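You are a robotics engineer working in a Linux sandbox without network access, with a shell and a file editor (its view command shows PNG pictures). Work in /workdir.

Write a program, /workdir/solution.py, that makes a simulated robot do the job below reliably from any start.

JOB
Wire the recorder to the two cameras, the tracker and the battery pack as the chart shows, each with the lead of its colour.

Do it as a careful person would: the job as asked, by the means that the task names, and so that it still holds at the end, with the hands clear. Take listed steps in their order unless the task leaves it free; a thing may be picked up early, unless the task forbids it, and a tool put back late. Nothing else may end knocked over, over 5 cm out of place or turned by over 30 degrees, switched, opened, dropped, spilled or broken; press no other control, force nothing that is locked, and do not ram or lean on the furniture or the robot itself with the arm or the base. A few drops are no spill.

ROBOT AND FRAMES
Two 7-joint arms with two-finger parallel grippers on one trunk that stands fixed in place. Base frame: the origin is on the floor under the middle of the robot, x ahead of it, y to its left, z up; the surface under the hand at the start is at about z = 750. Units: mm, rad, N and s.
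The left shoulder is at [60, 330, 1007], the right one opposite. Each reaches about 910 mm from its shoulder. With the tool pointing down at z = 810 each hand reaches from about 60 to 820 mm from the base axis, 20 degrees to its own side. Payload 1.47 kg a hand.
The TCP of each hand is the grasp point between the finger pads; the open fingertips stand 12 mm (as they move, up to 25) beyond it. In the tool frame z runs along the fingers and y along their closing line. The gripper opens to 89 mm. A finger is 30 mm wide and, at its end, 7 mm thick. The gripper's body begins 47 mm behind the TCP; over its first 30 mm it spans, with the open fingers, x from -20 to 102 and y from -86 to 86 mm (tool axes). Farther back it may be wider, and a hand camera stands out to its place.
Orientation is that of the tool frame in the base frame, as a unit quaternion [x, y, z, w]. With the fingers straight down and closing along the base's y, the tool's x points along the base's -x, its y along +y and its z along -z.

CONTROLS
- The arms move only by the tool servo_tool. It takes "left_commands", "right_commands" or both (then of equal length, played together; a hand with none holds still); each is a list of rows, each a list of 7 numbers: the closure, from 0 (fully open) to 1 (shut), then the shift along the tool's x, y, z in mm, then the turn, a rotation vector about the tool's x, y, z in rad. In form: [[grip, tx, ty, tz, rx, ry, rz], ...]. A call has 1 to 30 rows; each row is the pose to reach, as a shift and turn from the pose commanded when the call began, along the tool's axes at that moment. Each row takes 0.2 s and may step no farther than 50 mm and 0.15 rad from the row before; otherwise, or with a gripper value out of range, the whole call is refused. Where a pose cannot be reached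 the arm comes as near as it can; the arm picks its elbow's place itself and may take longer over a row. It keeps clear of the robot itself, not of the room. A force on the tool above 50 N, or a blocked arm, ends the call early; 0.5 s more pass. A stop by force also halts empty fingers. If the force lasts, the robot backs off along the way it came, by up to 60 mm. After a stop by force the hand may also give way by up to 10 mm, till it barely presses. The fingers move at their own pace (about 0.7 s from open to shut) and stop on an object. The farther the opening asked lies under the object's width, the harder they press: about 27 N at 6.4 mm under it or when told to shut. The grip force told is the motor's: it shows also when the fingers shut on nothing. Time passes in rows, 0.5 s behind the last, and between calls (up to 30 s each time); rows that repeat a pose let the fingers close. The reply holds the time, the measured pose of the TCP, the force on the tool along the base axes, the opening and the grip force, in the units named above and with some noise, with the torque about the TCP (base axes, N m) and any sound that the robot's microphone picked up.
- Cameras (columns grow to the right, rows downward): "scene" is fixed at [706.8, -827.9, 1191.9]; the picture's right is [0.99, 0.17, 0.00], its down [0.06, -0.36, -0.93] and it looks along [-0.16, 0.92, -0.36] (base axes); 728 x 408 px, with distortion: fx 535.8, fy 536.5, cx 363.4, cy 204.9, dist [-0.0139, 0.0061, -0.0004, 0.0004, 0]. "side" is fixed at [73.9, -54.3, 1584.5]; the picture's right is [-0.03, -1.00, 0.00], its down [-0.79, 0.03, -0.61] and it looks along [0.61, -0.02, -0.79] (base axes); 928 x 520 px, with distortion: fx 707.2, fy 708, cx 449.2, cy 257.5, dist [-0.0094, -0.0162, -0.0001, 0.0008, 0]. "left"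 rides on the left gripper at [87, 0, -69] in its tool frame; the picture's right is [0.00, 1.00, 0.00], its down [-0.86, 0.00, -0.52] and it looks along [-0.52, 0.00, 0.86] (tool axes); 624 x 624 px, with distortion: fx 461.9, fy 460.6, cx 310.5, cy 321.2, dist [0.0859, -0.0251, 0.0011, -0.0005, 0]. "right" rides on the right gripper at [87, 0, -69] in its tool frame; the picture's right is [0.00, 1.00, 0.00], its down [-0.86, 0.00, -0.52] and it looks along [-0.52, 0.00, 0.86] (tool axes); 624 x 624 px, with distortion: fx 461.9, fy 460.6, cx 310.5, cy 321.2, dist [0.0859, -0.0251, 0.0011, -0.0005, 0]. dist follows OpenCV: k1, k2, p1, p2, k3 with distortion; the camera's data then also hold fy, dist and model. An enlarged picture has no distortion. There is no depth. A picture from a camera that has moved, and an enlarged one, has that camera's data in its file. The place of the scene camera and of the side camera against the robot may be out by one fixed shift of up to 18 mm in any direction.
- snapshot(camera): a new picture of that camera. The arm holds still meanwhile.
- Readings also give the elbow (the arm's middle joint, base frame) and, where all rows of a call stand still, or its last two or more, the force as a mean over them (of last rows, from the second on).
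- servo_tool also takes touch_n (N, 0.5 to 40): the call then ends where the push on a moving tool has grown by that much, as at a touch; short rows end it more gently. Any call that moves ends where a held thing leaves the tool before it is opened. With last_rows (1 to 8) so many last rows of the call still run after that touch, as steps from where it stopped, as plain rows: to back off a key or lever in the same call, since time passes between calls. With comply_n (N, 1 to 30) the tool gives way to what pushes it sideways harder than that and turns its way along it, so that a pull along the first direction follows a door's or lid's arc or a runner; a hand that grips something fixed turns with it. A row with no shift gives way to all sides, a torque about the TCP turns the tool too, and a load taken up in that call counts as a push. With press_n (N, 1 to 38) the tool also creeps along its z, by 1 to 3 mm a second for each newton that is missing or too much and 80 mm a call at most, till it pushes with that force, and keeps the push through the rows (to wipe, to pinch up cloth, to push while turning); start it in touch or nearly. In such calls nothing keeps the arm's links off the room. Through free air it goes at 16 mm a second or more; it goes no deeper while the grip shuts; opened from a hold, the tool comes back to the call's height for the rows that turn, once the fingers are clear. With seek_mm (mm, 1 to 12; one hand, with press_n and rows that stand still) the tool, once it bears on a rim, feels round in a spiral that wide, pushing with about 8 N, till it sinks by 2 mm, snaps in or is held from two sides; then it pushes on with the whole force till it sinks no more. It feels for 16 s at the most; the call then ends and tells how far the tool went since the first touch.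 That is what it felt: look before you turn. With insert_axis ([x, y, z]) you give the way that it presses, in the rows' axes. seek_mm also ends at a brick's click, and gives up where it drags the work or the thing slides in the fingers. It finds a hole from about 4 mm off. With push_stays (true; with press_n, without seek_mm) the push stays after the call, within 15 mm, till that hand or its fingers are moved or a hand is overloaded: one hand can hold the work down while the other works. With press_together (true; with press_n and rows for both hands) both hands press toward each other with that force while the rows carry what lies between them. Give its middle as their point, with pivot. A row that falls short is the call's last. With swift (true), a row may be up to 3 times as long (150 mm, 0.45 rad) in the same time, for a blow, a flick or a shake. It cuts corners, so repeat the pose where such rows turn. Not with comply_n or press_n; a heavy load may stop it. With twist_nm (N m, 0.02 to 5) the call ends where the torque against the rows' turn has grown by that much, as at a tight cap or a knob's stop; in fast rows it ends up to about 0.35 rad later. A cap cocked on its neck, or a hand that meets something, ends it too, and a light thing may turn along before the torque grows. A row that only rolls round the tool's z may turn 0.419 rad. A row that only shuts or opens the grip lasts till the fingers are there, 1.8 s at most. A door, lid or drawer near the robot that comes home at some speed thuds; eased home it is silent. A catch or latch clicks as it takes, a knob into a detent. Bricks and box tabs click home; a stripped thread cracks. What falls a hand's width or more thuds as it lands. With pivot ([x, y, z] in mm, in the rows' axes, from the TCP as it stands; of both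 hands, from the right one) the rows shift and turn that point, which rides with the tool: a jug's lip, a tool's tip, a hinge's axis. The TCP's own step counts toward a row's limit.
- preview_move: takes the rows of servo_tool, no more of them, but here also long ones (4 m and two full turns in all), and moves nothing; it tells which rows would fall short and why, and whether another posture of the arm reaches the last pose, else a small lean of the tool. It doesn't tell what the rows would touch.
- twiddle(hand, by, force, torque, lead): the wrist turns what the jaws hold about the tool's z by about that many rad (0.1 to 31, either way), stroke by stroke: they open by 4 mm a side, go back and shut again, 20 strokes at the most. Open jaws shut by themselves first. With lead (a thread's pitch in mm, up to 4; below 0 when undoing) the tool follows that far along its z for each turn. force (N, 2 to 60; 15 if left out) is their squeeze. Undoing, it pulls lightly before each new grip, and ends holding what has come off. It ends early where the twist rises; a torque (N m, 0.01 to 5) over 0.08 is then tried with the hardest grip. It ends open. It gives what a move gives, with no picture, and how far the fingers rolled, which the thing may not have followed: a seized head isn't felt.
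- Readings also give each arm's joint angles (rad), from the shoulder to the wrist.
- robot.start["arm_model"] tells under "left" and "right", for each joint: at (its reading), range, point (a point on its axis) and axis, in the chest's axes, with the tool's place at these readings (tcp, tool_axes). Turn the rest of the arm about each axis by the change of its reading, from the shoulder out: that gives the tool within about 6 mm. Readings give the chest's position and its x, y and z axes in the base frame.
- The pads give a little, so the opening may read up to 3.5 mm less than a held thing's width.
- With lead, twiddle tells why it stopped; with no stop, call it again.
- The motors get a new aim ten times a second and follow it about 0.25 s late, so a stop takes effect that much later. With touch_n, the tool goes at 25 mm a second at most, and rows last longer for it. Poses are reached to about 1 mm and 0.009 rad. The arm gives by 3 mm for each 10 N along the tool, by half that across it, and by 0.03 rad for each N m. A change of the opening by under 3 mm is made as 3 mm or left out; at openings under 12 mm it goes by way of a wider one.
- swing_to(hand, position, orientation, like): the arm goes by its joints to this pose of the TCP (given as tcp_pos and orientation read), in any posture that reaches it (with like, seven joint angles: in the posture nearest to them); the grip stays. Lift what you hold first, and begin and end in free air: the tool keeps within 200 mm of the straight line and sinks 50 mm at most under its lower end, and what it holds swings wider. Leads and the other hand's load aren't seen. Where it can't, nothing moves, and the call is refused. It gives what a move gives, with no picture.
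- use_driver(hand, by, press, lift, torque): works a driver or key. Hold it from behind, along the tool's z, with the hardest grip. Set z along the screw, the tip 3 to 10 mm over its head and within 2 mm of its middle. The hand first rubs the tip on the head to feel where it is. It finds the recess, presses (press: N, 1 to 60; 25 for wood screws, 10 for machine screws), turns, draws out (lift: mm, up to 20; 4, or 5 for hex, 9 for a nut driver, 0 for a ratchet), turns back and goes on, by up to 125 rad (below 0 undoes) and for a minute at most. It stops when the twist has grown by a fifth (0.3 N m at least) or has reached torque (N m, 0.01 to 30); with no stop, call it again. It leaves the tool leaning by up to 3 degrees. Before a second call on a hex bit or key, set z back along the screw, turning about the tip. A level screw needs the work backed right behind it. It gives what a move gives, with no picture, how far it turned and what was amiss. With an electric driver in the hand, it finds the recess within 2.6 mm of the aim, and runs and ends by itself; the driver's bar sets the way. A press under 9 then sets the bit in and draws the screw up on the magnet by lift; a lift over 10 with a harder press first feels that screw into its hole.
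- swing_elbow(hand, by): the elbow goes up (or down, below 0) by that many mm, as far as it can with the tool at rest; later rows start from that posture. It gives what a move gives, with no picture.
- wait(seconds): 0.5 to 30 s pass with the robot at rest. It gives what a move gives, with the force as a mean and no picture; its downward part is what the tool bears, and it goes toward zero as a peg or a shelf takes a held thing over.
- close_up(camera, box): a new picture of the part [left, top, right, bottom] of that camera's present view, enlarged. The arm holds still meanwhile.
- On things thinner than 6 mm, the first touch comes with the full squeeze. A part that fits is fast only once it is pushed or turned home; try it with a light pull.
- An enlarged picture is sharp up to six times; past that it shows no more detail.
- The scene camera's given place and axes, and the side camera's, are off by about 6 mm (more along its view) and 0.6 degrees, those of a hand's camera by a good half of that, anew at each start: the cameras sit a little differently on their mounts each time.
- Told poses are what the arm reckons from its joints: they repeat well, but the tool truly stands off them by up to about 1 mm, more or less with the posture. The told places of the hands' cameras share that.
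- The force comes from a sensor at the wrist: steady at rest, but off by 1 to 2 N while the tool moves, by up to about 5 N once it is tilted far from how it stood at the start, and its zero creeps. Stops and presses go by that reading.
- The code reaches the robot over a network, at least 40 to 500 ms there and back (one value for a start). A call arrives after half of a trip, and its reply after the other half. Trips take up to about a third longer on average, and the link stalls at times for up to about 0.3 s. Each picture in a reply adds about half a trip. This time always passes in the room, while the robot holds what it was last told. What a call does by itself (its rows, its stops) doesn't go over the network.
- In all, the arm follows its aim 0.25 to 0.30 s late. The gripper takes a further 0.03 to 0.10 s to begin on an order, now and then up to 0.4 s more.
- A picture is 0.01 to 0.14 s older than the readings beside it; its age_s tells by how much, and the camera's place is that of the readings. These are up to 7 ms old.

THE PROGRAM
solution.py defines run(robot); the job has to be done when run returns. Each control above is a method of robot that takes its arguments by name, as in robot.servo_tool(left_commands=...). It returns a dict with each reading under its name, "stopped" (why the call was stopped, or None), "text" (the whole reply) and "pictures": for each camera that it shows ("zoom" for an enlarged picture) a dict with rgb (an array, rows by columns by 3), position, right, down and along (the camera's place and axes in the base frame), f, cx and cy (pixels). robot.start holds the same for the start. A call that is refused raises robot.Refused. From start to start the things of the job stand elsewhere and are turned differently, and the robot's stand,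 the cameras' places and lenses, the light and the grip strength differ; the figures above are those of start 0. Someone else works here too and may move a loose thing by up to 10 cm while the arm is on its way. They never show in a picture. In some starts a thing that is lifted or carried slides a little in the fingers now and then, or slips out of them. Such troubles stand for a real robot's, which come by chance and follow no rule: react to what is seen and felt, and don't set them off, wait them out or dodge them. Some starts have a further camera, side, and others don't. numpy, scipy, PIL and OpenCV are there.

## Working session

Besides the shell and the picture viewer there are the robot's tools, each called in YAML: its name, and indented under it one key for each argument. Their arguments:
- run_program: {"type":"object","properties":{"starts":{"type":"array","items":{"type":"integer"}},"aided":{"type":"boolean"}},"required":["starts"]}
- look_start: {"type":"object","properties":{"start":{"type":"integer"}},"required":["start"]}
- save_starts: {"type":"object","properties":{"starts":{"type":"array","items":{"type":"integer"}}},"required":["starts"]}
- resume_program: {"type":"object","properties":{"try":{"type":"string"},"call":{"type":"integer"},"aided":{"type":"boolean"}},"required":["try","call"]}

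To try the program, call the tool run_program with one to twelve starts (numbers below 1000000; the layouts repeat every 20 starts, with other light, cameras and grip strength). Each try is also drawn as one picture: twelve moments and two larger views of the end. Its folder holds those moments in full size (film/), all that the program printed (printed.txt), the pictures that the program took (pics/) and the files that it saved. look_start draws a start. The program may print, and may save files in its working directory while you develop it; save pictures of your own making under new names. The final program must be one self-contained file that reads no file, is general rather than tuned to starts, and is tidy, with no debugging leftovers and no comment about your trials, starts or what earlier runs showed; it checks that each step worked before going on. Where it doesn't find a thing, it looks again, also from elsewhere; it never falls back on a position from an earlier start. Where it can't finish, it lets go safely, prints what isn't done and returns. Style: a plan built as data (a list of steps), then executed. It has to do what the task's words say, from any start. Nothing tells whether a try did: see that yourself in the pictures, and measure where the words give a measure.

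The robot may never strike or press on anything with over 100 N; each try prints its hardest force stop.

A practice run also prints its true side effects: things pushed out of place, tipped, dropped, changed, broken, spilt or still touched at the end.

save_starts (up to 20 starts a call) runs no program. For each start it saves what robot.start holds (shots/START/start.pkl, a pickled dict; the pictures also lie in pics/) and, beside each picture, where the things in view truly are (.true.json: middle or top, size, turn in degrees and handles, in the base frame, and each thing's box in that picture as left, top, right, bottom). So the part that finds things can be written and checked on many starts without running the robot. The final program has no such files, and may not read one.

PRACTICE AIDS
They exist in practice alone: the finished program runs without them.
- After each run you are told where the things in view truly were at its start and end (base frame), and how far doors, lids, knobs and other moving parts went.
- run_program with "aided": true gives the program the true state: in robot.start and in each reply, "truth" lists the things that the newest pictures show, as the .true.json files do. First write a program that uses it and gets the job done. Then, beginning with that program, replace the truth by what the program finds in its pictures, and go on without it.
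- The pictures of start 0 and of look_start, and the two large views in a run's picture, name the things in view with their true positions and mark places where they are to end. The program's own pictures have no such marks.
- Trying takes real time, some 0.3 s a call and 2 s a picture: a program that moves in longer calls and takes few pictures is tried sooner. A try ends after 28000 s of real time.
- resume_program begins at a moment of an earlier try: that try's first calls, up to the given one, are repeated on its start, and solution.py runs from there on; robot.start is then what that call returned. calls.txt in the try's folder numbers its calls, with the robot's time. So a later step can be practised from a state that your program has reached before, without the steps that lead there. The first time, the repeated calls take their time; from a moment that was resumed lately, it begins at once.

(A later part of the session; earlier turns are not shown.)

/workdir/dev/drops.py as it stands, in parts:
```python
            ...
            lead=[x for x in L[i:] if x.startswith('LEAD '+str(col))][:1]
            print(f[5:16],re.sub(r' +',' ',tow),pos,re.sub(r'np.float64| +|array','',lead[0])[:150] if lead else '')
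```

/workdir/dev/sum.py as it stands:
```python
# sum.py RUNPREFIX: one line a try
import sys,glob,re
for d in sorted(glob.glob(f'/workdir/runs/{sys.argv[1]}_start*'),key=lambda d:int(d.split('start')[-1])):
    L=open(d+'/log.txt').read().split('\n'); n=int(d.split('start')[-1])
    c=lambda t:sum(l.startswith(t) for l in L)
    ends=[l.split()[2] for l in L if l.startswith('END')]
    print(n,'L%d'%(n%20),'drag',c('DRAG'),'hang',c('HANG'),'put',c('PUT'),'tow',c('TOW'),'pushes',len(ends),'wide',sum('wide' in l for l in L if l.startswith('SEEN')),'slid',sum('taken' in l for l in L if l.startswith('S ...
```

run_program:
  starts: [260,261,262,263,264,265,266,267,268,269]

```text
start 260: the program ran to its end; ended at 802 s after 504 calls; force stops 0; side effects: none; picture: runs/037_start260/film.png
truly, at the start (base frame, mm): yellow lead middle [623.0, 4.0, 753.0]; yellow plug middle [783.0, -101.0, 757.0], turned -126.0 degrees; yellow plug middle [462.0, 110.0, 757.0], turned 57.0 degrees; red lead middle [638.0, -93.0, 752.0]; red plug middle [488.0, 25.0, 755.0], turned 52.0 degrees; red plug middle [787.0, -209.0, 755.0], turned -128.0 degrees; blue lead middle [725.0, 32.0, 752.0]; blue plug middle [857.0, -106.0, 755.0], turned -136.0 degrees; blue plug middle [594.0, 168.0, 755.0], turned 44.0 degrees; green lead middle [695.0, -26.0, 752.0]; green plug middle [563.0, 111.0, 756.0], turned 44.0 degrees; green plug middle [829.0, -161.0, 756.0], turned -132.0 degrees; wiring chart middle [792.0, 158.0, 883.0], turned -44.0 degrees
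truly, at the end (base frame, mm): yellow lead middle [385.0, -115.0, 767.0]; yellow plug middle [507.0, -101.0, 786.0], turned -45.0 degrees; yellow plug middle [391.0, 16.0, 786.0], turned -45.0 degrees; red lead middle [527.0, -259.0, 769.0]; red plug middle [534.0, -130.0, 786.0], turned -45.0 degrees; red plug middle [646.0, -245.0, 786.0], turned -45.0 degrees; blue lead middle [448.0, -174.0, 764.0]; blue plug middle [563.0, -159.0, 786.0], turned -45.0 degrees; blue plug middle [448.0, -47.0, 786.0], turned -45.0 degrees; green lead middle [586.0, -317.0, 768.0]; green plug middle [591.0, -187.0, 786.0], turned -45.0 degrees; green plug middle [707.0, -304.0, 786.0], turned -45.0 degrees; shipping label middle [877.0, -340.0, 825.0], turned -45.0 degrees; camera box middle [785.0, -439.0, 771.0], turned -41.0 degrees; label feeder middle [895.0, -321.0, 787.0], turned -45.0 degrees; return carton left bottom flap middle [905.0, -594.0, 759.0], turned to 0.0 degrees (shut 90.0, open 0.0)
truly, parts that move: return carton left bottom flap turns from 90 (shut) to 0 (open) degrees: 0 at the start, 0 to 0 on the way, 0 at the end; return carton left wall turns from 90 (shut) to 0 (open) degrees: 2 at the start, 2 to 2 on the way, 2 at the end
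All four leads are plugged in.
real 634 calls 504

start 261: the program ran to its end; ended at 789 s after 524 calls; force stops 0; side effects: none; picture: runs/037_start261/film.png
truly, at the start (base frame, mm): yellow lead middle [680.0, 30.0, 753.0]; yellow plug middle [821.0, -100.0, 757.0], turned -137.0 degrees; yellow plug middle [537.0, 158.0, 757.0], turned 46.0 degrees; red lead middle [618.0, -48.0, 752.0]; red plug middle [484.0, 87.0, 755.0], turned 45.0 degrees; red plug middle [751.0, -183.0, 755.0], turned -135.0 degrees; blue lead middle [743.0, 16.0, 752.0]; blue plug middle [878.0, -119.0, 755.0], turned -135.0 degrees; blue plug middle [609.0, 150.0, 755.0], turned 45.0 degrees; green lead middle [740.0, -53.0, 753.0]; green plug middle [591.0, 61.0, 756.0], turned 54.0 degrees; green plug middle [884.0, -176.0, 756.0], turned -128.0 degrees
truly, at the end (base frame, mm): yellow lead middle [385.0, -116.0, 766.0]; yellow plug middle [507.0, -101.0, 786.0], turned -45.0 degrees; yellow plug middle [391.0, 15.0, 785.0], turned -45.0 degrees; red lead middle [528.0, -259.0, 765.0]; red plug middle [534.0, -130.0, 786.0], turned -45.0 degrees; red plug middle [646.0, -245.0, 785.0], turned -45.0 degrees; blue lead middle [445.0, -173.0, 764.0]; blue plug middle [562.0, -159.0, 786.0], turned -45.0 degrees; blue plug middle [448.0, -47.0, 785.0], turned -44.0 degrees; green lead middle [591.0, -318.0, 765.0]; green plug middle [591.0, -187.0, 786.0], turned -45.0 degrees; green plug middle [708.0, -304.0, 786.0], turned -45.0 degrees; shipping label middle [877.0, -340.0, 825.0], turned -45.0 degrees; camera box middle [785.0, -439.0, 771.0], turned -41.0 degrees; label feeder middle [895.0, -321.0, 787.0], turned -45.0 degrees
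truly, parts that move: return carton left wall turns from 90 (shut) to 0 (open) degrees: 2 at the start, 2 to 2 on the way, 2 at the end
All four leads are plugged in.
real 635 calls 524

start 262: the program ran to its end; ended at 679 s after 480 calls; force stops 0; side effects: none; picture: runs/037_start262/film.png
truly, at the start (base frame, mm): yellow lead middle [732.0, 20.0, 753.0]; yellow plug middle [884.0, -90.0, 757.0], turned -116.0 degrees; yellow plug middle [601.0, 158.0, 757.0], turned 42.0 degrees; red lead middle [678.0, -114.0, 752.0]; red plug middle [557.0, 31.0, 755.0], turned 40.0 degrees; red plug middle [803.0, -253.0, 755.0], turned -135.0 degrees; blue lead middle [763.0, -44.0, 754.0]; blue plug middle [887.0, -185.0, 755.0], turned -131.0 degrees; blue plug middle [660.0, 113.0, 755.0], turned 31.0 degrees; green lead middle [655.0, -36.0, 752.0]; green plug middle [525.0, 99.0, 756.0], turned 48.0 degrees; green plug middle [763.0, -190.0, 756.0], turned -151.0 degrees
truly, at the end (base frame, mm): yellow lead middle [385.0, -116.0, 767.0]; yellow plug middle [507.0, -101.0, 786.0], turned -45.0 degrees; yellow plug middle [391.0, 16.0, 786.0], turned -44.0 degrees; red lead middle [528.0, -259.0, 766.0]; red plug middle [534.0, -131.0, 785.0], turned -45.0 degrees; red plug middle [646.0, -245.0, 785.0], turned -45.0 degrees; blue lead middle [444.0, -175.0, 767.0]; blue plug middle [563.0, -159.0, 786.0], turned -45.0 degrees; blue plug middle [448.0, -47.0, 785.0], turned -44.0 degrees; green lead middle [587.0, -318.0, 768.0]; green plug middle [591.0, -187.0, 786.0], turned -44.0 degrees; green plug middle [707.0, -304.0, 786.0], turned -45.0 degrees; shipping label middle [877.0, -340.0, 825.0], turned -45.0 degrees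; camera box middle [785.0, -439.0, 771.0], turned -41.0 degrees; label feeder middle [895.0, -321.0, 787.0], turned -45.0 degrees; return carton left top flap middle [1032.0, -467.0, 759.0], turned to 0.0 degrees (shut 90.0, open 0.0)
truly, parts that move: return carton left wall turns from 90 (shut) to 0 (open) degrees: 2 at the start, 2 to 2 on the way, 2 at the end; return carton left bottom flap turns from 90 (shut) to 0 (open) degrees: 0 at the start, 0 to 0 on the way, 0 at the end; return carton left top flap turns from 90 (shut) to 0 (open) degrees: 0 at the start, 0 to 0 on the way, 0 at the end
All four leads are plugged in.
real 536 calls 480

start 263: the program ran to its end; ended at 739 s after 451 calls; force stops 0; side effects: none; picture: runs/037_start263/film.png
truly, at the start (base frame, mm): yellow lead middle [652.0, 42.0, 753.0]; yellow plug middle [794.0, -88.0, 757.0], turned -132.0 degrees; yellow plug middle [509.0, 171.0, 757.0], turned 48.0 degrees; red lead middle [605.0, -61.0, 752.0]; red plug middle [489.0, 90.0, 755.0], turned 38.0 degrees; red plug middle [722.0, -210.0, 755.0], turned -142.0 degrees; blue lead middle [722.0, 32.0, 752.0]; blue plug middle [859.0, -100.0, 755.0], turned -134.0 degrees; blue plug middle [587.0, 164.0, 755.0], turned 46.0 degrees; green lead middle [715.0, -56.0, 752.0]; green plug middle [582.0, 82.0, 756.0], turned 44.0 degrees; green plug middle [850.0, -190.0, 756.0], turned -136.0 degrees
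truly, at the end (base frame, mm): yellow lead middle [385.0, -116.0, 767.0]; yellow plug middle [507.0, -101.0, 786.0], turned -45.0 degrees; yellow plug middle [391.0, 16.0, 786.0], turned -45.0 degrees; red lead middle [529.0, -260.0, 767.0]; red plug middle [534.0, -131.0, 786.0], turned -45.0 degrees; red plug middle [646.0, -245.0, 786.0], turned -45.0 degrees; blue lead middle [443.0, -175.0, 769.0]; blue plug middle [563.0, -159.0, 786.0], turned -45.0 degrees; blue plug middle [448.0, -47.0, 786.0], turned -45.0 degrees; green lead middle [587.0, -318.0, 767.0]; green plug middle [591.0, -187.0, 786.0], turned -45.0 degrees; green plug middle [707.0, -304.0, 786.0], turned -45.0 degrees; shipping label middle [877.0, -340.0, 825.0], turned -45.0 degrees; camera box middle [785.0, -439.0, 771.0], turned -41.0 degrees; label feeder middle [895.0, -321.0, 787.0], turned -45.0 degrees; return carton left bottom flap middle [905.0, -594.0, 759.0], turned to 0.0 degrees (shut 90.0, open 0.0)
truly, parts that move: return carton left bottom flap turns from 90 (shut) to 0 (open) degrees: 0 at the start, 0 to 0 on the way, 0 at the end; return carton left wall turns from 90 (shut) to 0 (open) degrees: 2 at the start, 2 to 2 on the way, 2 at the end
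All four leads are plugged in.
real 575 calls 451

start 264: the program ran to its end; ended at 720 s after 477 calls; force stops 0; side effects: none; picture: runs/037_start264/film.png
truly, at the start (base frame, mm): yellow lead middle [625.0, 16.0, 753.0]; yellow plug middle [782.0, -87.0, 757.0], turned -117.0 degrees; yellow plug middle [482.0, 142.0, 757.0], turned 49.0 degrees; red lead middle [634.0, -108.0, 752.0]; red plug middle [504.0, 31.0, 755.0], turned 43.0 degrees; red plug middle [763.0, -246.0, 755.0], turned -137.0 degrees; blue lead middle [744.0, 7.0, 752.0]; blue plug middle [879.0, -127.0, 755.0], turned -135.0 degrees; blue plug middle [609.0, 140.0, 755.0], turned 45.0 degrees; green lead middle [709.0, -48.0, 752.0]; green plug middle [578.0, 91.0, 756.0], turned 40.0 degrees; green plug middle [846.0, -182.0, 756.0], turned -134.0 degrees; wiring chart middle [830.0, 137.0, 883.0], turned -40.0 degrees
truly, at the end (base frame, mm): yellow lead middle [385.0, -115.0, 767.0]; yellow plug middle [507.0, -101.0, 786.0], turned -45.0 degrees; yellow plug middle [391.0, 16.0, 786.0], turned -45.0 degrees; red lead middle [526.0, -259.0, 767.0]; red plug middle [534.0, -131.0, 786.0], turned -45.0 degrees; red plug middle [646.0, -245.0, 785.0], turned -45.0 degrees; blue lead middle [443.0, -174.0, 768.0]; blue plug middle [563.0, -159.0, 786.0], turned -45.0 degrees; blue plug middle [448.0, -47.0, 786.0], turned -45.0 degrees; green lead middle [587.0, -317.0, 768.0]; green plug middle [591.0, -187.0, 786.0], turned -45.0 degrees; green plug middle [707.0, -304.0, 787.0], turned -45.0 degrees; shipping label middle [877.0, -340.0, 825.0], turned -45.0 degrees; camera box middle [785.0, -439.0, 771.0], turned -41.0 degrees; label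 feeder middle [895.0, -321.0, 787.0], turned -45.0 degrees
truly, parts that move: return carton left wall turns from 90 (shut) to 0 (open) degrees: 2 at the start, 2 to 2 on the way, 2 at the end; return carton left bottom flap turns from 90 (shut) to 0 (open) degrees: 0 at the start, 0 to 0 on the way, 0 at the end
All four leads are plugged in.
real 571 calls 477

start 265: the program ran to its end; ended at 1009 s after 665 calls; force stops 0; side effects: none; picture: runs/037_start265/film.png
truly, at the start (base frame, mm): yellow lead middle [635.0, 0.0, 756.0]; yellow plug middle [784.0, -111.0, 758.0], turned -118.0 degrees; yellow plug middle [508.0, 141.0, 757.0], turned 42.0 degrees; red lead middle [583.0, -29.0, 752.0]; red plug middle [462.0, 119.0, 755.0], turned 39.0 degrees; red plug middle [703.0, -175.0, 755.0], turned -141.0 degrees; blue lead middle [719.0, -52.0, 752.0]; blue plug middle [808.0, -216.0, 755.0], turned -140.0 degrees; blue plug middle [636.0, 114.0, 755.0], turned 28.0 degrees; green lead middle [699.0, -59.0, 753.0]; green plug middle [537.0, 9.0, 756.0], turned 90.0 degrees; green plug middle [839.0, -182.0, 756.0], turned -130.0 degrees; wiring chart middle [785.0, 160.0, 883.0], turned -46.0 degrees
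truly, at the end (base frame, mm): yellow lead middle [385.0, -116.0, 766.0]; yellow plug middle [507.0, -101.0, 786.0], turned -45.0 degrees; yellow plug middle [391.0, 15.0, 785.0], turned -44.0 degrees; red lead middle [529.0, -260.0, 768.0]; red plug middle [534.0, -131.0, 785.0], turned -45.0 degrees; red plug middle [646.0, -245.0, 786.0], turned -45.0 degrees; blue lead middle [443.0, -174.0, 767.0]; blue plug middle [562.0, -159.0, 786.0], turned -45.0 degrees; blue plug middle [448.0, -47.0, 785.0], turned -45.0 degrees; green lead middle [594.0, -321.0, 767.0]; green plug middle [591.0, -187.0, 785.0], turned -45.0 degrees; green plug middle [707.0, -304.0, 785.0], turned -45.0 degrees; shipping label middle [877.0, -340.0, 825.0], turned -45.0 degrees; camera box middle [785.0, -439.0, 771.0], turned -41.0 degrees; label feeder middle [895.0, -321.0, 787.0], turned -45.0 degrees; return carton left bottom flap middle [905.0, -594.0, 759.0], turned to 0.0 degrees (shut 90.0, open 0.0)
truly, parts that move: return carton left bottom flap turns from 90 (shut) to 0 (open) degrees: 0 at the start, 0 to 0 on the way, 0 at the end; return carton left wall turns from 90 (shut) to 0 (open) degrees: 2 at the start, 2 to 2 on the way, 2 at the end
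Planning anew: a plug is no longer in its socket.
All four leads are plugged in.
real 757 calls 665

start 266: the program ran to its end; ended at 982 s after 536 calls; force stops 0; side effects: none; picture: runs/037_start266/film.png
truly, at the start (base frame, mm): yellow lead middle [630.0, 18.0, 753.0]; yellow plug middle [786.0, -87.0, 757.0], turned -138.0 degrees; yellow plug middle [497.0, 152.0, 757.0], turned 29.0 degrees; red lead middle [599.0, -35.0, 752.0]; red plug middle [465.0, 100.0, 755.0], turned 45.0 degrees; red plug middle [732.0, -170.0, 755.0], turned -135.0 degrees; blue lead middle [747.0, -11.0, 752.0]; blue plug middle [874.0, -153.0, 755.0], turned -139.0 degrees; blue plug middle [637.0, 143.0, 755.0], turned 26.0 degrees; green lead middle [644.0, 45.0, 753.0]; green plug middle [544.0, 204.0, 756.0], turned 29.0 degrees; green plug middle [749.0, -111.0, 756.0], turned -137.0 degrees
truly, at the end (base frame, mm): yellow lead middle [386.0, -116.0, 767.0]; yellow plug middle [507.0, -101.0, 786.0], turned -45.0 degrees; yellow plug middle [391.0, 16.0, 786.0], turned -45.0 degrees; red lead middle [528.0, -259.0, 767.0]; red plug middle [534.0, -131.0, 786.0], turned -45.0 degrees; red plug middle [646.0, -245.0, 785.0], turned -45.0 degrees; blue lead middle [443.0, -175.0, 769.0]; blue plug middle [562.0, -159.0, 786.0], turned -45.0 degrees; blue plug middle [448.0, -47.0, 786.0], turned -45.0 degrees; green lead middle [587.0, -318.0, 767.0]; green plug middle [591.0, -187.0, 786.0], turned -45.0 degrees; green plug middle [707.0, -304.0, 786.0], turned -45.0 degrees; shipping label middle [877.0, -340.0, 825.0], turned -45.0 degrees; camera box middle [785.0, -439.0, 771.0], turned -41.0 degrees; label feeder middle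 [895.0, -321.0, 787.0], turned -45.0 degrees; return carton left wall middle [969.0, -530.0, 759.0], turned to 2.0 degrees (shut 90.0, open 0.0)
truly, parts that move: return carton left bottom flap turns from 90 (shut) to 0 (open) degrees: 0 at the start, 0 to 0 on the way, 0 at the end; return carton left wall turns from 90 (shut) to 0 (open) degrees: 2 at the start, 2 to 2 on the way, 2 at the end; return carton left top flap turns from 90 (shut) to 0 (open) degrees: 0 at the start, 0 to 0 on the way, 0 at the end
All four leads are plugged in.
real 696 calls 536

start 267: the program ran to its end; ended at 750 s after 491 calls; force stops 0; side effects: none; picture: runs/037_start267/film.png
truly, at the start (base frame, mm): yellow lead middle [706.0, 14.0, 753.0]; yellow plug middle [851.0, -112.0, 757.0], turned -131.0 degrees; yellow plug middle [561.0, 140.0, 757.0], turned 49.0 degrees; red lead middle [588.0, -32.0, 753.0]; red plug middle [471.0, 117.0, 755.0], turned 39.0 degrees; red plug middle [708.0, -177.0, 755.0], turned -140.0 degrees; blue lead middle [745.0, 29.0, 752.0]; blue plug middle [886.0, -98.0, 755.0], turned -132.0 degrees; blue plug middle [604.0, 156.0, 755.0], turned 48.0 degrees; green lead middle [647.0, -96.0, 753.0]; green plug middle [500.0, 20.0, 756.0], turned 56.0 degrees; green plug middle [791.0, -219.0, 756.0], turned -130.0 degrees; wiring chart middle [789.0, 178.0, 883.0], turned -49.0 degrees
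truly, at the end (base frame, mm): yellow lead middle [385.0, -116.0, 766.0]; yellow plug middle [507.0, -101.0, 785.0], turned -45.0 degrees; yellow plug middle [391.0, 16.0, 786.0], turned -45.0 degrees; red lead middle [527.0, -259.0, 768.0]; red plug middle [534.0, -131.0, 786.0], turned -45.0 degrees; red plug middle [646.0, -245.0, 786.0], turned -45.0 degrees; blue lead middle [443.0, -175.0, 767.0]; blue plug middle [563.0, -159.0, 786.0], turned -45.0 degrees; blue plug middle [448.0, -47.0, 785.0], turned -44.0 degrees; green lead middle [587.0, -317.0, 767.0]; green plug middle [591.0, -187.0, 786.0], turned -45.0 degrees; green plug middle [708.0, -304.0, 786.0], turned -45.0 degrees; shipping label middle [877.0, -340.0, 825.0], turned -45.0 degrees; camera box middle [785.0, -439.0, 771.0], turned -41.0 degrees; label feeder middle [895.0, -321.0, 787.0], turned -45.0 degrees; return carton left bottom flap middle [905.0, -594.0, 759.0], turned to 0.0 degrees (shut 90.0, open 0.0)
truly, parts that move: return carton left bottom flap turns from 90 (shut) to 0 (open) degrees: 0 at the start, 0 to 0 on the way, 0 at the end; return carton left wall turns from 90 (shut) to 0 (open) degrees: 2 at the start, 2 to 2 on the way, 2 at the end
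All four leads are plugged in.
real 578 calls 491

start 268: the program ran to its end; ended at 709 s after 457 calls; force stops 0; side effects: none; picture: runs/037_start268/film.png
truly, at the start (base frame, mm): yellow lead middle [691.0, 74.0, 753.0]; yellow plug middle [827.0, -62.0, 757.0], turned -130.0 degrees; yellow plug middle [570.0, 225.0, 757.0], turned 35.0 degrees; red lead middle [660.0, -100.0, 752.0]; red plug middle [544.0, 52.0, 755.0], turned 37.0 degrees; red plug middle [775.0, -250.0, 755.0], turned -143.0 degrees; blue lead middle [775.0, -28.0, 752.0]; blue plug middle [883.0, -185.0, 755.0], turned -145.0 degrees; blue plug middle [668.0, 129.0, 755.0], turned 35.0 degrees; green lead middle [650.0, 10.0, 752.0]; green plug middle [522.0, 151.0, 756.0], turned 42.0 degrees; green plug middle [779.0, -131.0, 756.0], turned -138.0 degrees
truly, at the end (base frame, mm): yellow lead middle [385.0, -116.0, 767.0]; yellow plug middle [507.0, -101.0, 786.0], turned -45.0 degrees; yellow plug middle [391.0, 16.0, 786.0], turned -45.0 degrees; red lead middle [528.0, -259.0, 767.0]; red plug middle [534.0, -131.0, 786.0], turned -45.0 degrees; red plug middle [646.0, -245.0, 786.0], turned -45.0 degrees; blue lead middle [442.0, -174.0, 769.0]; blue plug middle [562.0, -159.0, 786.0], turned -45.0 degrees; blue plug middle [448.0, -47.0, 786.0], turned -45.0 degrees; green lead middle [586.0, -317.0, 768.0]; green plug middle [591.0, -187.0, 786.0], turned -45.0 degrees; green plug middle [708.0, -304.0, 786.0], turned -45.0 degrees; shipping label middle [877.0, -340.0, 825.0], turned -45.0 degrees; camera box middle [785.0, -439.0, 771.0], turned -41.0 degrees; label feeder middle [895.0, -321.0, 787.0], turned -45.0 degrees; return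 carton left bottom flap middle [905.0, -594.0, 759.0], turned to 0.0 degrees (shut 90.0, open 0.0)
truly, parts that move: return carton left bottom flap turns from 90 (shut) to 0 (open) degrees: 0 at the start, 0 to 0 on the way, 0 at the end; return carton left wall turns from 90 (shut) to 0 (open) degrees: 2 at the start, 2 to 2 on the way, 2 at the end
All four leads are plugged in.
real 554 calls 457

start 269: the program ran to its end; ended at 816 s after 516 calls; force stops 0; side effects: none; picture: runs/037_start269/film.png
truly, at the start (base frame, mm): yellow lead middle [639.0, 25.0, 753.0]; yellow plug middle [787.0, -89.0, 757.0], turned -122.0 degrees; yellow plug middle [497.0, 150.0, 757.0], turned 53.0 degrees; red lead middle [613.0, -93.0, 752.0]; red plug middle [473.0, 36.0, 755.0], turned 47.0 degrees; red plug middle [753.0, -221.0, 755.0], turned -133.0 degrees; blue lead middle [749.0, 4.0, 752.0]; blue plug middle [889.0, -126.0, 755.0], turned -133.0 degrees; blue plug middle [610.0, 132.0, 755.0], turned 47.0 degrees; green lead middle [722.0, -67.0, 753.0]; green plug middle [586.0, 61.0, 757.0], turned 46.0 degrees; green plug middle [852.0, -203.0, 756.0], turned -136.0 degrees
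truly, at the end (base frame, mm): yellow lead middle [385.0, -116.0, 768.0]; yellow plug middle [507.0, -101.0, 787.0], turned -45.0 degrees; yellow plug middle [391.0, 16.0, 786.0], turned -45.0 degrees; red lead middle [528.0, -259.0, 767.0]; red plug middle [534.0, -130.0, 786.0], turned -45.0 degrees; red plug middle [646.0, -245.0, 785.0], turned -45.0 degrees; blue lead middle [442.0, -171.0, 765.0]; blue plug middle [560.0, -158.0, 786.0], turned -51.0 degrees; blue plug middle [448.0, -46.0, 786.0], turned -45.0 degrees; green lead middle [590.0, -320.0, 766.0]; green plug middle [591.0, -187.0, 786.0], turned -45.0 degrees; green plug middle [708.0, -304.0, 786.0], turned -45.0 degrees; shipping label middle [877.0, -339.0, 825.0], turned -45.0 degrees; camera box middle [785.0, -438.0, 771.0], turned -41.0 degrees; label feeder middle [895.0, -321.0, 787.0], turned -45.0 degrees
truly, parts that move: return carton left bottom flap turns from 90 (shut) to 0 (open) degrees: 0 at the start, 0 to 0 on the way, 0 at the end; return carton left wall turns from 90 (shut) to 0 (open) degrees: 2 at the start, 2 to 2 on the way, 2 at the end
All four leads are plugged in.
real 647 calls 516
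```

```bash
cd /workdir; python3 dev/sum.py 037; F='s/np.float64//g; s/([0-9]\.[0-9]{2})[0-9]+/\1/g; s/  */ /g; s/ q\[[^]]*\]//g; s/ e\[[^]]*\]//g'; n=$(grep -n "STEP plug it into the recorder CAM B" runs/037_start269/log.txt | tail -1 | cut -d: -f1); sed -n "$n,\$p" runs/037_start269/log.txt | sed -E "$F" | grep -v "survey\|shift<push_in" | head -70 | cut -c1-210
```

```text
260 L0 drag 1 hang 1 put 0 tow 9 pushes 8 wide 0 slid 0 []
261 L1 drag 0 hang 2 put 0 tow 8 pushes 12 wide 0 slid 2 []
262 L2 drag 1 hang 0 put 0 tow 4 pushes 9 wide 0 slid 0 []
263 L3 drag 0 hang 0 put 1 tow 4 pushes 8 wide 0 slid 0 []
264 L4 drag 1 hang 0 put 0 tow 5 pushes 8 wide 0 slid 2 []
265 L5 drag 4 hang 0 put 0 tow 5 pushes 13 wide 0 slid 0 ['a plug is no longer in its socket']
266 L6 drag 2 hang 0 put 1 tow 4 pushes 10 wide 0 slid 1 []
267 L7 drag 1 hang 0 put 0 tow 4 pushes 10 wide 0 slid 1 []
268 L8 drag 0 hang 0 put 1 tow 4 pushes 8 wide 0 slid 3 []
269 L9 drag 1 hang 1 put 1 tow 5 pushes 10 wide 0 slid 2 []
STEP plug it into the recorder CAM B socket
184s 100 try_move<move<find_socket | R [244.9 -53.4 90.4] [-90.1 -0.3 -0.0] F[0.6 0.1 -0.4] w16.9/28
101 look_in_hand<follow_slide<find_socket {'camera': 'right', 'box': [184, 298, 427, 541]}
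SLIDE right [-1.59 0.34 -0.26 0.1 -0.15] 0.12 
187s 102 try_move<find_socket<plug_in | R [244.6 -42.6 55.6] [-90.2 -0.3 -0.1] F[0.4 0.2 -0.1] w16.9/28
PUSH [244.72 -11.34 36.09] [-0.14 -0.14 -0.1 ]
PUSH [244.87 -8.8 36.09] [ 0.21 -0.07 -0.1 ]
PUSH [244.66 -6.25 35.29] [0.07 0.21 0.1 ]
PUSH [244.74 -3.92 35.49] [-0.14 -0.14 -0.1 ]
PUSH [245.87 -1.52 35.69] [-0. -0.28 -0.3 ]
PUSH [245.47 0.41 35.41] [ 0.49 -1.77 0.4 ]
PUSH [244.73 1.57 35.65] [ 1.13 -3.82 -0.2 ]
PUSH [245.12 2.2 35.35] [ 0.2 -7.28 1.2 ]
PUSH [245.36 3.63 35.57] [ 0.06 -9.55 2. ]
PUSH [245.5 4.35 35.28] [ -1.36 -13.08 3.7 ]
PUSH [245.48 8.95 35.19] [ 0.56 -8.91 1.1 ]
END True True [245.38 8.8 35.37] [ 2.69 5.37 -4.2 ]
201s 118 jaws<let_go<plug_in | R [244.8 -20.4 55.8] [-90.2 -0.3 -0.1] F[0.2 0.1 -0.2] w25.9/0
202s 119 shift<let_go<plug_in | R [244.7 -20.2 80.6] [-90.2 -0.4 0.0] F[0.3 0.1 -0.2] w25.9/0
204s 120 shift<let_go<plug_in | R [245.8 -20.1 130.6] [-90.2 -0.4 0.0] F[0.5 0.4 -0.1] w25.9/0
207s 121 try_move<park<plug_in | R [469.4 -48.3 238.9] [-169.8 0.4 0.1] F[0.1 0.3 0.1] w25.9/0
STEP check the sockets and look over the table
SOCKET camera B [84.99 1.93 35. ] 89.67 0.18
SOCKET recorder CAM B [244.35 1.94 35. ] 89.50 0.23
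LEAD red [('USB-A', array([45., 61., 6.]), -177, False, (0.1)), ('USB-C', array([424., 78., 5.]), 2, False, (0.08))] {}
LEAD green [('barrel', array([108., 158., 6.]), -178, False, (0.08)), ('barrel', array([481., 161., 6.]), -1, False, (0.08))] {'yellow': 279}
LEAD yellow [('network', array([-16., 158., 7.]), -173, False, (0.12)), ('network', array([352., 195., 7.]), 14, False, (0.09))] {'green': 169}
STEP lay the red lead ready
DRAG left [45.36 61.12 5.5 ] [ 0. 70. 0.] [42.5 61. 29.7] 33
251s 140 try_move<move<drag | L [42.6 61.9 140.3] [-179.8 0.6 0.1] F[0.6 0.6 0.0] w88.9/0
GRASP [42.5 61. 29.7] [180. -0. 0.] 33 1.70
252s 141 jaws<close_on<drag | L [42.0 61.9 139.9] [-179.9 0.1 0.0] F[-0.0 0.1 0.0] w32.4/0
253s 142 try_move<move<close_on | L [41.4 61.1 104.7] [-179.9 0.1 0.0] F[0.2 0.1 0.0] w32.4/0
257s 143 try_move<close_on<drag {'touch_n': 5} | L [42.6 61.2 34.2] [-179.9 -0.1 -0.0] F[-0.1 0.1 0.0] w32.4/0
258s 144 try_move<close_on<drag {'touch_n': 5} | L [41.6 61.4 30.1] [-179.9 -0.1 -0.0] F[-0.1 0.4 0.0] w32.4/0
259s 145 jaws<close_on<drag | L [41.4 61.8 29.5] [-179.9 -0.3 0.0] F[0.3 0.4 0.2] w17.3/28
260s 146 try_move<drag<drag_clear {'touch_n': 8} | L [42.3 60.7 45.2] [-179.9 0.3 -0.2] F[0.2 -0.1 0.1] w17.3/28
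264s 147 try_move<drag<drag_clear {'touch_n': 8} | L [40.9 131.8 44.6] [-179.8 -0.3 0.0] F[-0.0 0.3 0.1] w17.3/28
265s 148 try_move<drag<drag_clear {'touch_n': 8} | L [42.4 130.6 31.3] [-179.9 -0.1 -0.0] F[-0.0 0.6 0.0] w17.3/28
266s 149 jaws<let_go<drag | L [42.2 130.6 31.1] [-179.9 -0.3 0.0] F[-0.1 0.6 0.4] w26.6/0
267s 150 shift<let_go<drag | L [42.2 130.6 56.2] [-179.9 -0.3 0.0] F[-0.4 0.8 -0.1] w26.6/0
268s 151 shift<let_go<drag | L [42.6 131.5 106.1] [-179.9 -0.3 0.0] F[0.2 0.4 0.0] w26.6/0
270s 152 try_move<rise<park | L [42.4 131.2 130.1] [-179.9 -0.3 0.0] F[-0.1 0.1 -0.2] w26.6/0
272s 153 try_move<park<drag | L [-139.5 40.4 260.9] [174.9 0.2 0.1] F[-0.0 0.3 0.0] w26.6/0
SOCKET camera B [85.12 1.81 35. ] 89.77 0.18
SOCKET recorder CAM B [244.37 1.92 35. ] 89.63 0.22
LEAD red [('USB-A', array([ 46., 131., 6.]), 179, False, (0.07)), ('USB-C', array([420., 78., 5.]), -6, False, (0.07))] {}
LEAD green [('barrel', array([108., 158., 6.]), -178, False, (0.08)), ('barrel', array([481., 161., 6.]), -1, False, (0.09))] {'yellow': 279}
LEAD yellow [('network', array([-16., 158., 7.]), -173, False, (0.11)), ('network', array([352., 195., 7.]), 14, False, (0.09))] {'green': 169}
STEP take one of its plugs
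313s 171 jaws<hover_over<look_at_plug | L [-141.0 40.3 260.2] [174.9 0.2 -0.1] F[0.2 0.2 0.0] w34.9/0
315s 172 try_move<look_from<hover_over | L [45.7 130.7 134.9] [178.7 0.0 -0.1] F[0.2 -0.2 0.3] w34.9/0
316s 173 rest<look_from<hover_over {'seconds': 0.5} | L [45.7 131.0 135.0] [178.8 -0.2 -0.2] F[0.1 0.4 0.4] w34.9/0 | R [469.0 -49.1 240.5] [-169.7 0.2 0.3] F[0.4 -0.3 -0.3] w88.9/0
174 look_from<hover_over<look_at_plug {'camera': 'left'}
SEEN red USB-A False [ 45.64 130.33 5.5 ] [179. -0. 0.] 0.09
GRASP [ 51.14 130.24 25.7 ] [179.09 -0. 0. ] 28 -8.4
318s 175 jaws<close_on<pick | L [45.7 131.1 135.0] [178.8 -0.2 -0.2] F[-0.2 0.2 0.2] w27.7/0
319s 176 try_move<move<close_on | L [51.2 129.4 101.5] [179.4 0.0 0.3] F[0.4 0.2 0.5] w27.7/0
322s 177 try_move<close_on<pick {'touch_n': 5} | L [49.8 131.0 30.2] [179.4 0.1 0.3] F[0.2 0.4 0.1] w27.7/0
324s 178 try_move<close_on<pick {'touch_n': 5} | L [50.7 131.2 25.6] [178.8 -0.2 -0.2] F[0.1 0.2 0.2] w27.7/0
325s 179 jaws<close_on<pick | L [50.7 131.0 25.6] [178.8 -0.2 -0.2] F[-0.1 0.2 0.2] w17.3/28
326s 180 try_move<move<pick | L [49.7 130.5 100.2] [178.8 -0.2 -0.2] F[0.4 0.6 -0.2] w17.3/28
181 look_in_hand<sits_well<take {'camera': 'left', 'box': [165, 325, 434, 595]}
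GRIP left USB-A 17.3 [ 20.32 0. -20.15] 0.5 0.09 [0. 0.17 0.19]
STEP take its other plug
TOW [419.82 78.16 5. ] [297.66 122.63 5. ] 160
330s 182 try_move<move<take_second | L [128.3 184.8 209.3] [160.4 0.3 0.0] F[0.1 0.1 0.3] w16.9/28
332s 183 try_move<move<take_second | L [5.6 228.5 210.3] [159.7 -0.4 0.0] F[0.4 -0.1 0.0] w16.9/28
333s 184 jaws<hover_over<look_at_plug | R [468.9 -49.1 240.5] [-169.7 0.2 0.3] F[0.9 0.1 0.0] w35.3/0
335s 185 try_move<look_from<hover_over | R [297.8 123.6 135.7] [159.7 0.1 0.1] F[0.8 -0.6 0.3] w35.3/0
```

View /workdir/runs/037_start269/film.png

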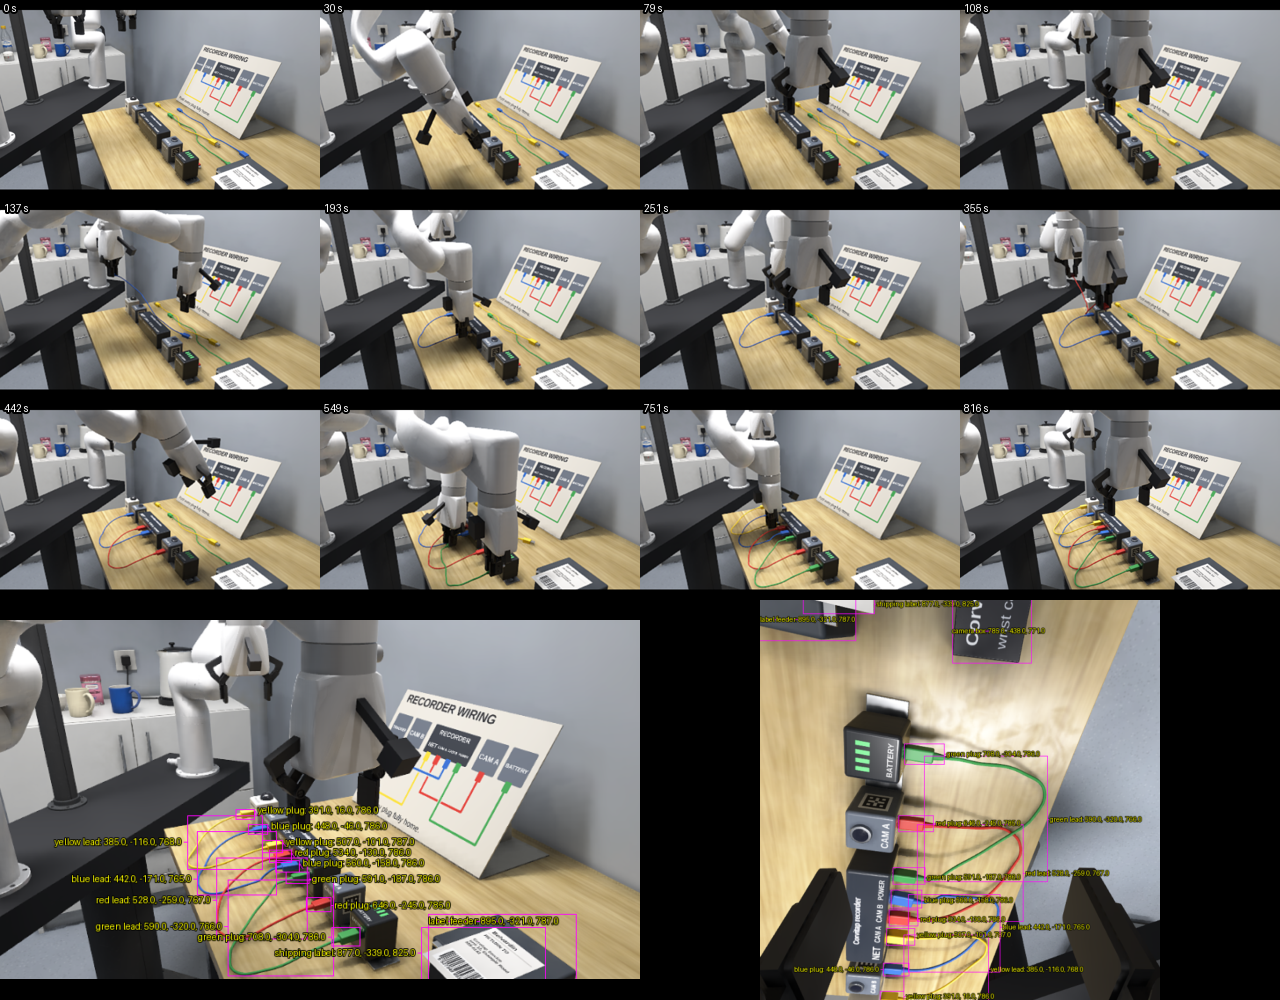

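```bash
cd /workdir; F='s/np.float64//g; s/([0-9]\.[0-9]{2})[0-9]+/\1/g; s/  */ /g; s/ q\[[^]]*\]//g; s/ e\[[^]]*\]//g'; grep -nE "SOCKET recorder CAM B|STEP plug" runs/037_start269/log.txt | sed -E "$F"; echo; grep -nE "^SOCKET|TROUBLE|STEP plug|^END" runs/037_start265/log.txt | sed -E "$F" | tail -50
```

```text
102:STEP plug it into the camera B socket
137:STEP plug it into the recorder CAM B socket
193:SOCKET recorder CAM B [244.35 1.94 35. ] 89.50 0.23
232:SOCKET recorder CAM B [244.37 1.92 35. ] 89.63 0.22
278:STEP plug it into the recorder CAM A socket
319:STEP plug it into the camera A socket
376:SOCKET recorder CAM B [244.58 1.87 35. ] 89.53 0.23
440:STEP plug it into the recorder POWER socket
507:STEP plug it into the battery socket
569:SOCKET recorder CAM B [244.55 -0.11 35. ] 83.26 0.21
614:STEP plug it into the tracker socket
653:STEP plug it into the recorder NET socket
767:SOCKET recorder CAM B [244.47 -0.06 35. ] 83.56 0.20

562:SOCKET camera B [85.82 0.24 35. ] 89.76 0.35
563:SOCKET recorder CAM B [244.51 4.82 35. ] 90.35 0.30
564:SOCKET tracker [-0.14 0.42 35. ] 92.44 0.19
565:SOCKET recorder NET [166.18 1.28 35. ] 88.90 0.13
611:STEP plug it into the recorder CAM A socket
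643:END True True [204.11 8.19 35.26] [-0. 2.97 0.2 ]
650:STEP plug it into the camera A socket
672:END False False [364.46 -3.7 36.28] [-0. 0.28 -0.2 ]
694:END False False [366.14 -4.19 35.19] [0.07 0.21 0. ]
714:END False False [365.36 -2.54 35.94] [-0.64 -1.06 -3.1 ]
736:END False False [367.88 -4.14 35.46] [0.07 0.07 0.3 ]
762:END True True [364.31 5.5 35.89] [ 3.68 6.08 -4. ]
789:SOCKET recorder CAM A [204.59 2.67 35. ] 89.74 0.18
790:SOCKET camera A [364.54 5.53 35. ] 89.69 0.18
791:SOCKET recorder POWER [284.11 5.47 35. ] 91.21 0.20
792:SOCKET camera B [85.76 2.55 35. ] 89.64 0.35
793:SOCKET recorder CAM B [243.72 4.8 35. ] 91.15 0.28
794:SOCKET tracker [-0.2 0.2 35. ] 92.40 0.18
795:SOCKET recorder NET [165.94 1.26 35. ] 88.82 0.13
827:SOCKET recorder CAM A [204.8 2.63 35. ] 89.86 0.19
828:SOCKET camera A [364.49 5.36 35. ] 89.75 0.17
829:SOCKET recorder POWER [284.17 5.51 35. ] 91.14 0.19
830:SOCKET camera B [86.54 3.01 35. ] 89.13 0.36
831:SOCKET recorder CAM B [243.49 5.69 35. ] 91.24 0.28
832:SOCKET tracker [-0.16 0.66 35. ] 92.66 0.27
833:SOCKET recorder NET [166.22 1.34 35. ] 88.85 0.19
865:SOCKET recorder CAM A [204.84 2.86 35. ] 89.81 0.19
866:SOCKET camera A [364.71 5.55 35. ] 89.64 0.18
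867:SOCKET recorder POWER [284.28 5.46 35. ] 91.14 0.21
868:SOCKET camera B [85.61 1.43 35. ] 89.97 0.31
869:SOCKET recorder CAM B [243.81 5.16 35. ] 91.06 0.29
870:SOCKET tracker [-0.11 0.49 35. ] 92.36 0.18
871:SOCKET recorder NET [166.24 1.39 35. ] 88.70 0.14
908:SOCKET recorder CAM A [204.87 2.89 35. ] 89.63 0.20
909:SOCKET camera A [364.66 5.2 35. ] 89.79 0.17
910:SOCKET recorder POWER [284.34 5.6 35. ] 90.94 0.19
911:SOCKET camera B [87.65 -1.88 35. ] 86.90 0.34
912:SOCKET recorder CAM B [243.88 4.74 35. ] 90.92 0.26
913:SOCKET tracker [-0.22 0.28 35. ] 92.66 0.22
914:SOCKET recorder NET [166.16 1.31 35. ] 88.96 0.15
931:STEP plug it into its socket
963:END True True [449.51 9.21 35.64] [ 2.05 4.31 -3.3 ]
987:SOCKET recorder CAM A [205.17 2.88 35. ] 89.68 0.19
988:SOCKET camera A [364.95 5.26 35. ] 89.64 0.18
989:SOCKET recorder POWER [284.4 5.74 35. ] 91.08 0.21
990:SOCKET battery [449.82 5.49 35. ] 89.33 0.25
991:SOCKET camera B [85.92 0.33 35. ] 89.80 0.31
992:SOCKET recorder CAM B [244.14 4.89 35. ] 90.86 0.28
993:SOCKET tracker [ 0.26 0.6 35. ] 92.00 0.16
994:SOCKET recorder NET [166.52 1.71 35. ] 88.64 0.16
```

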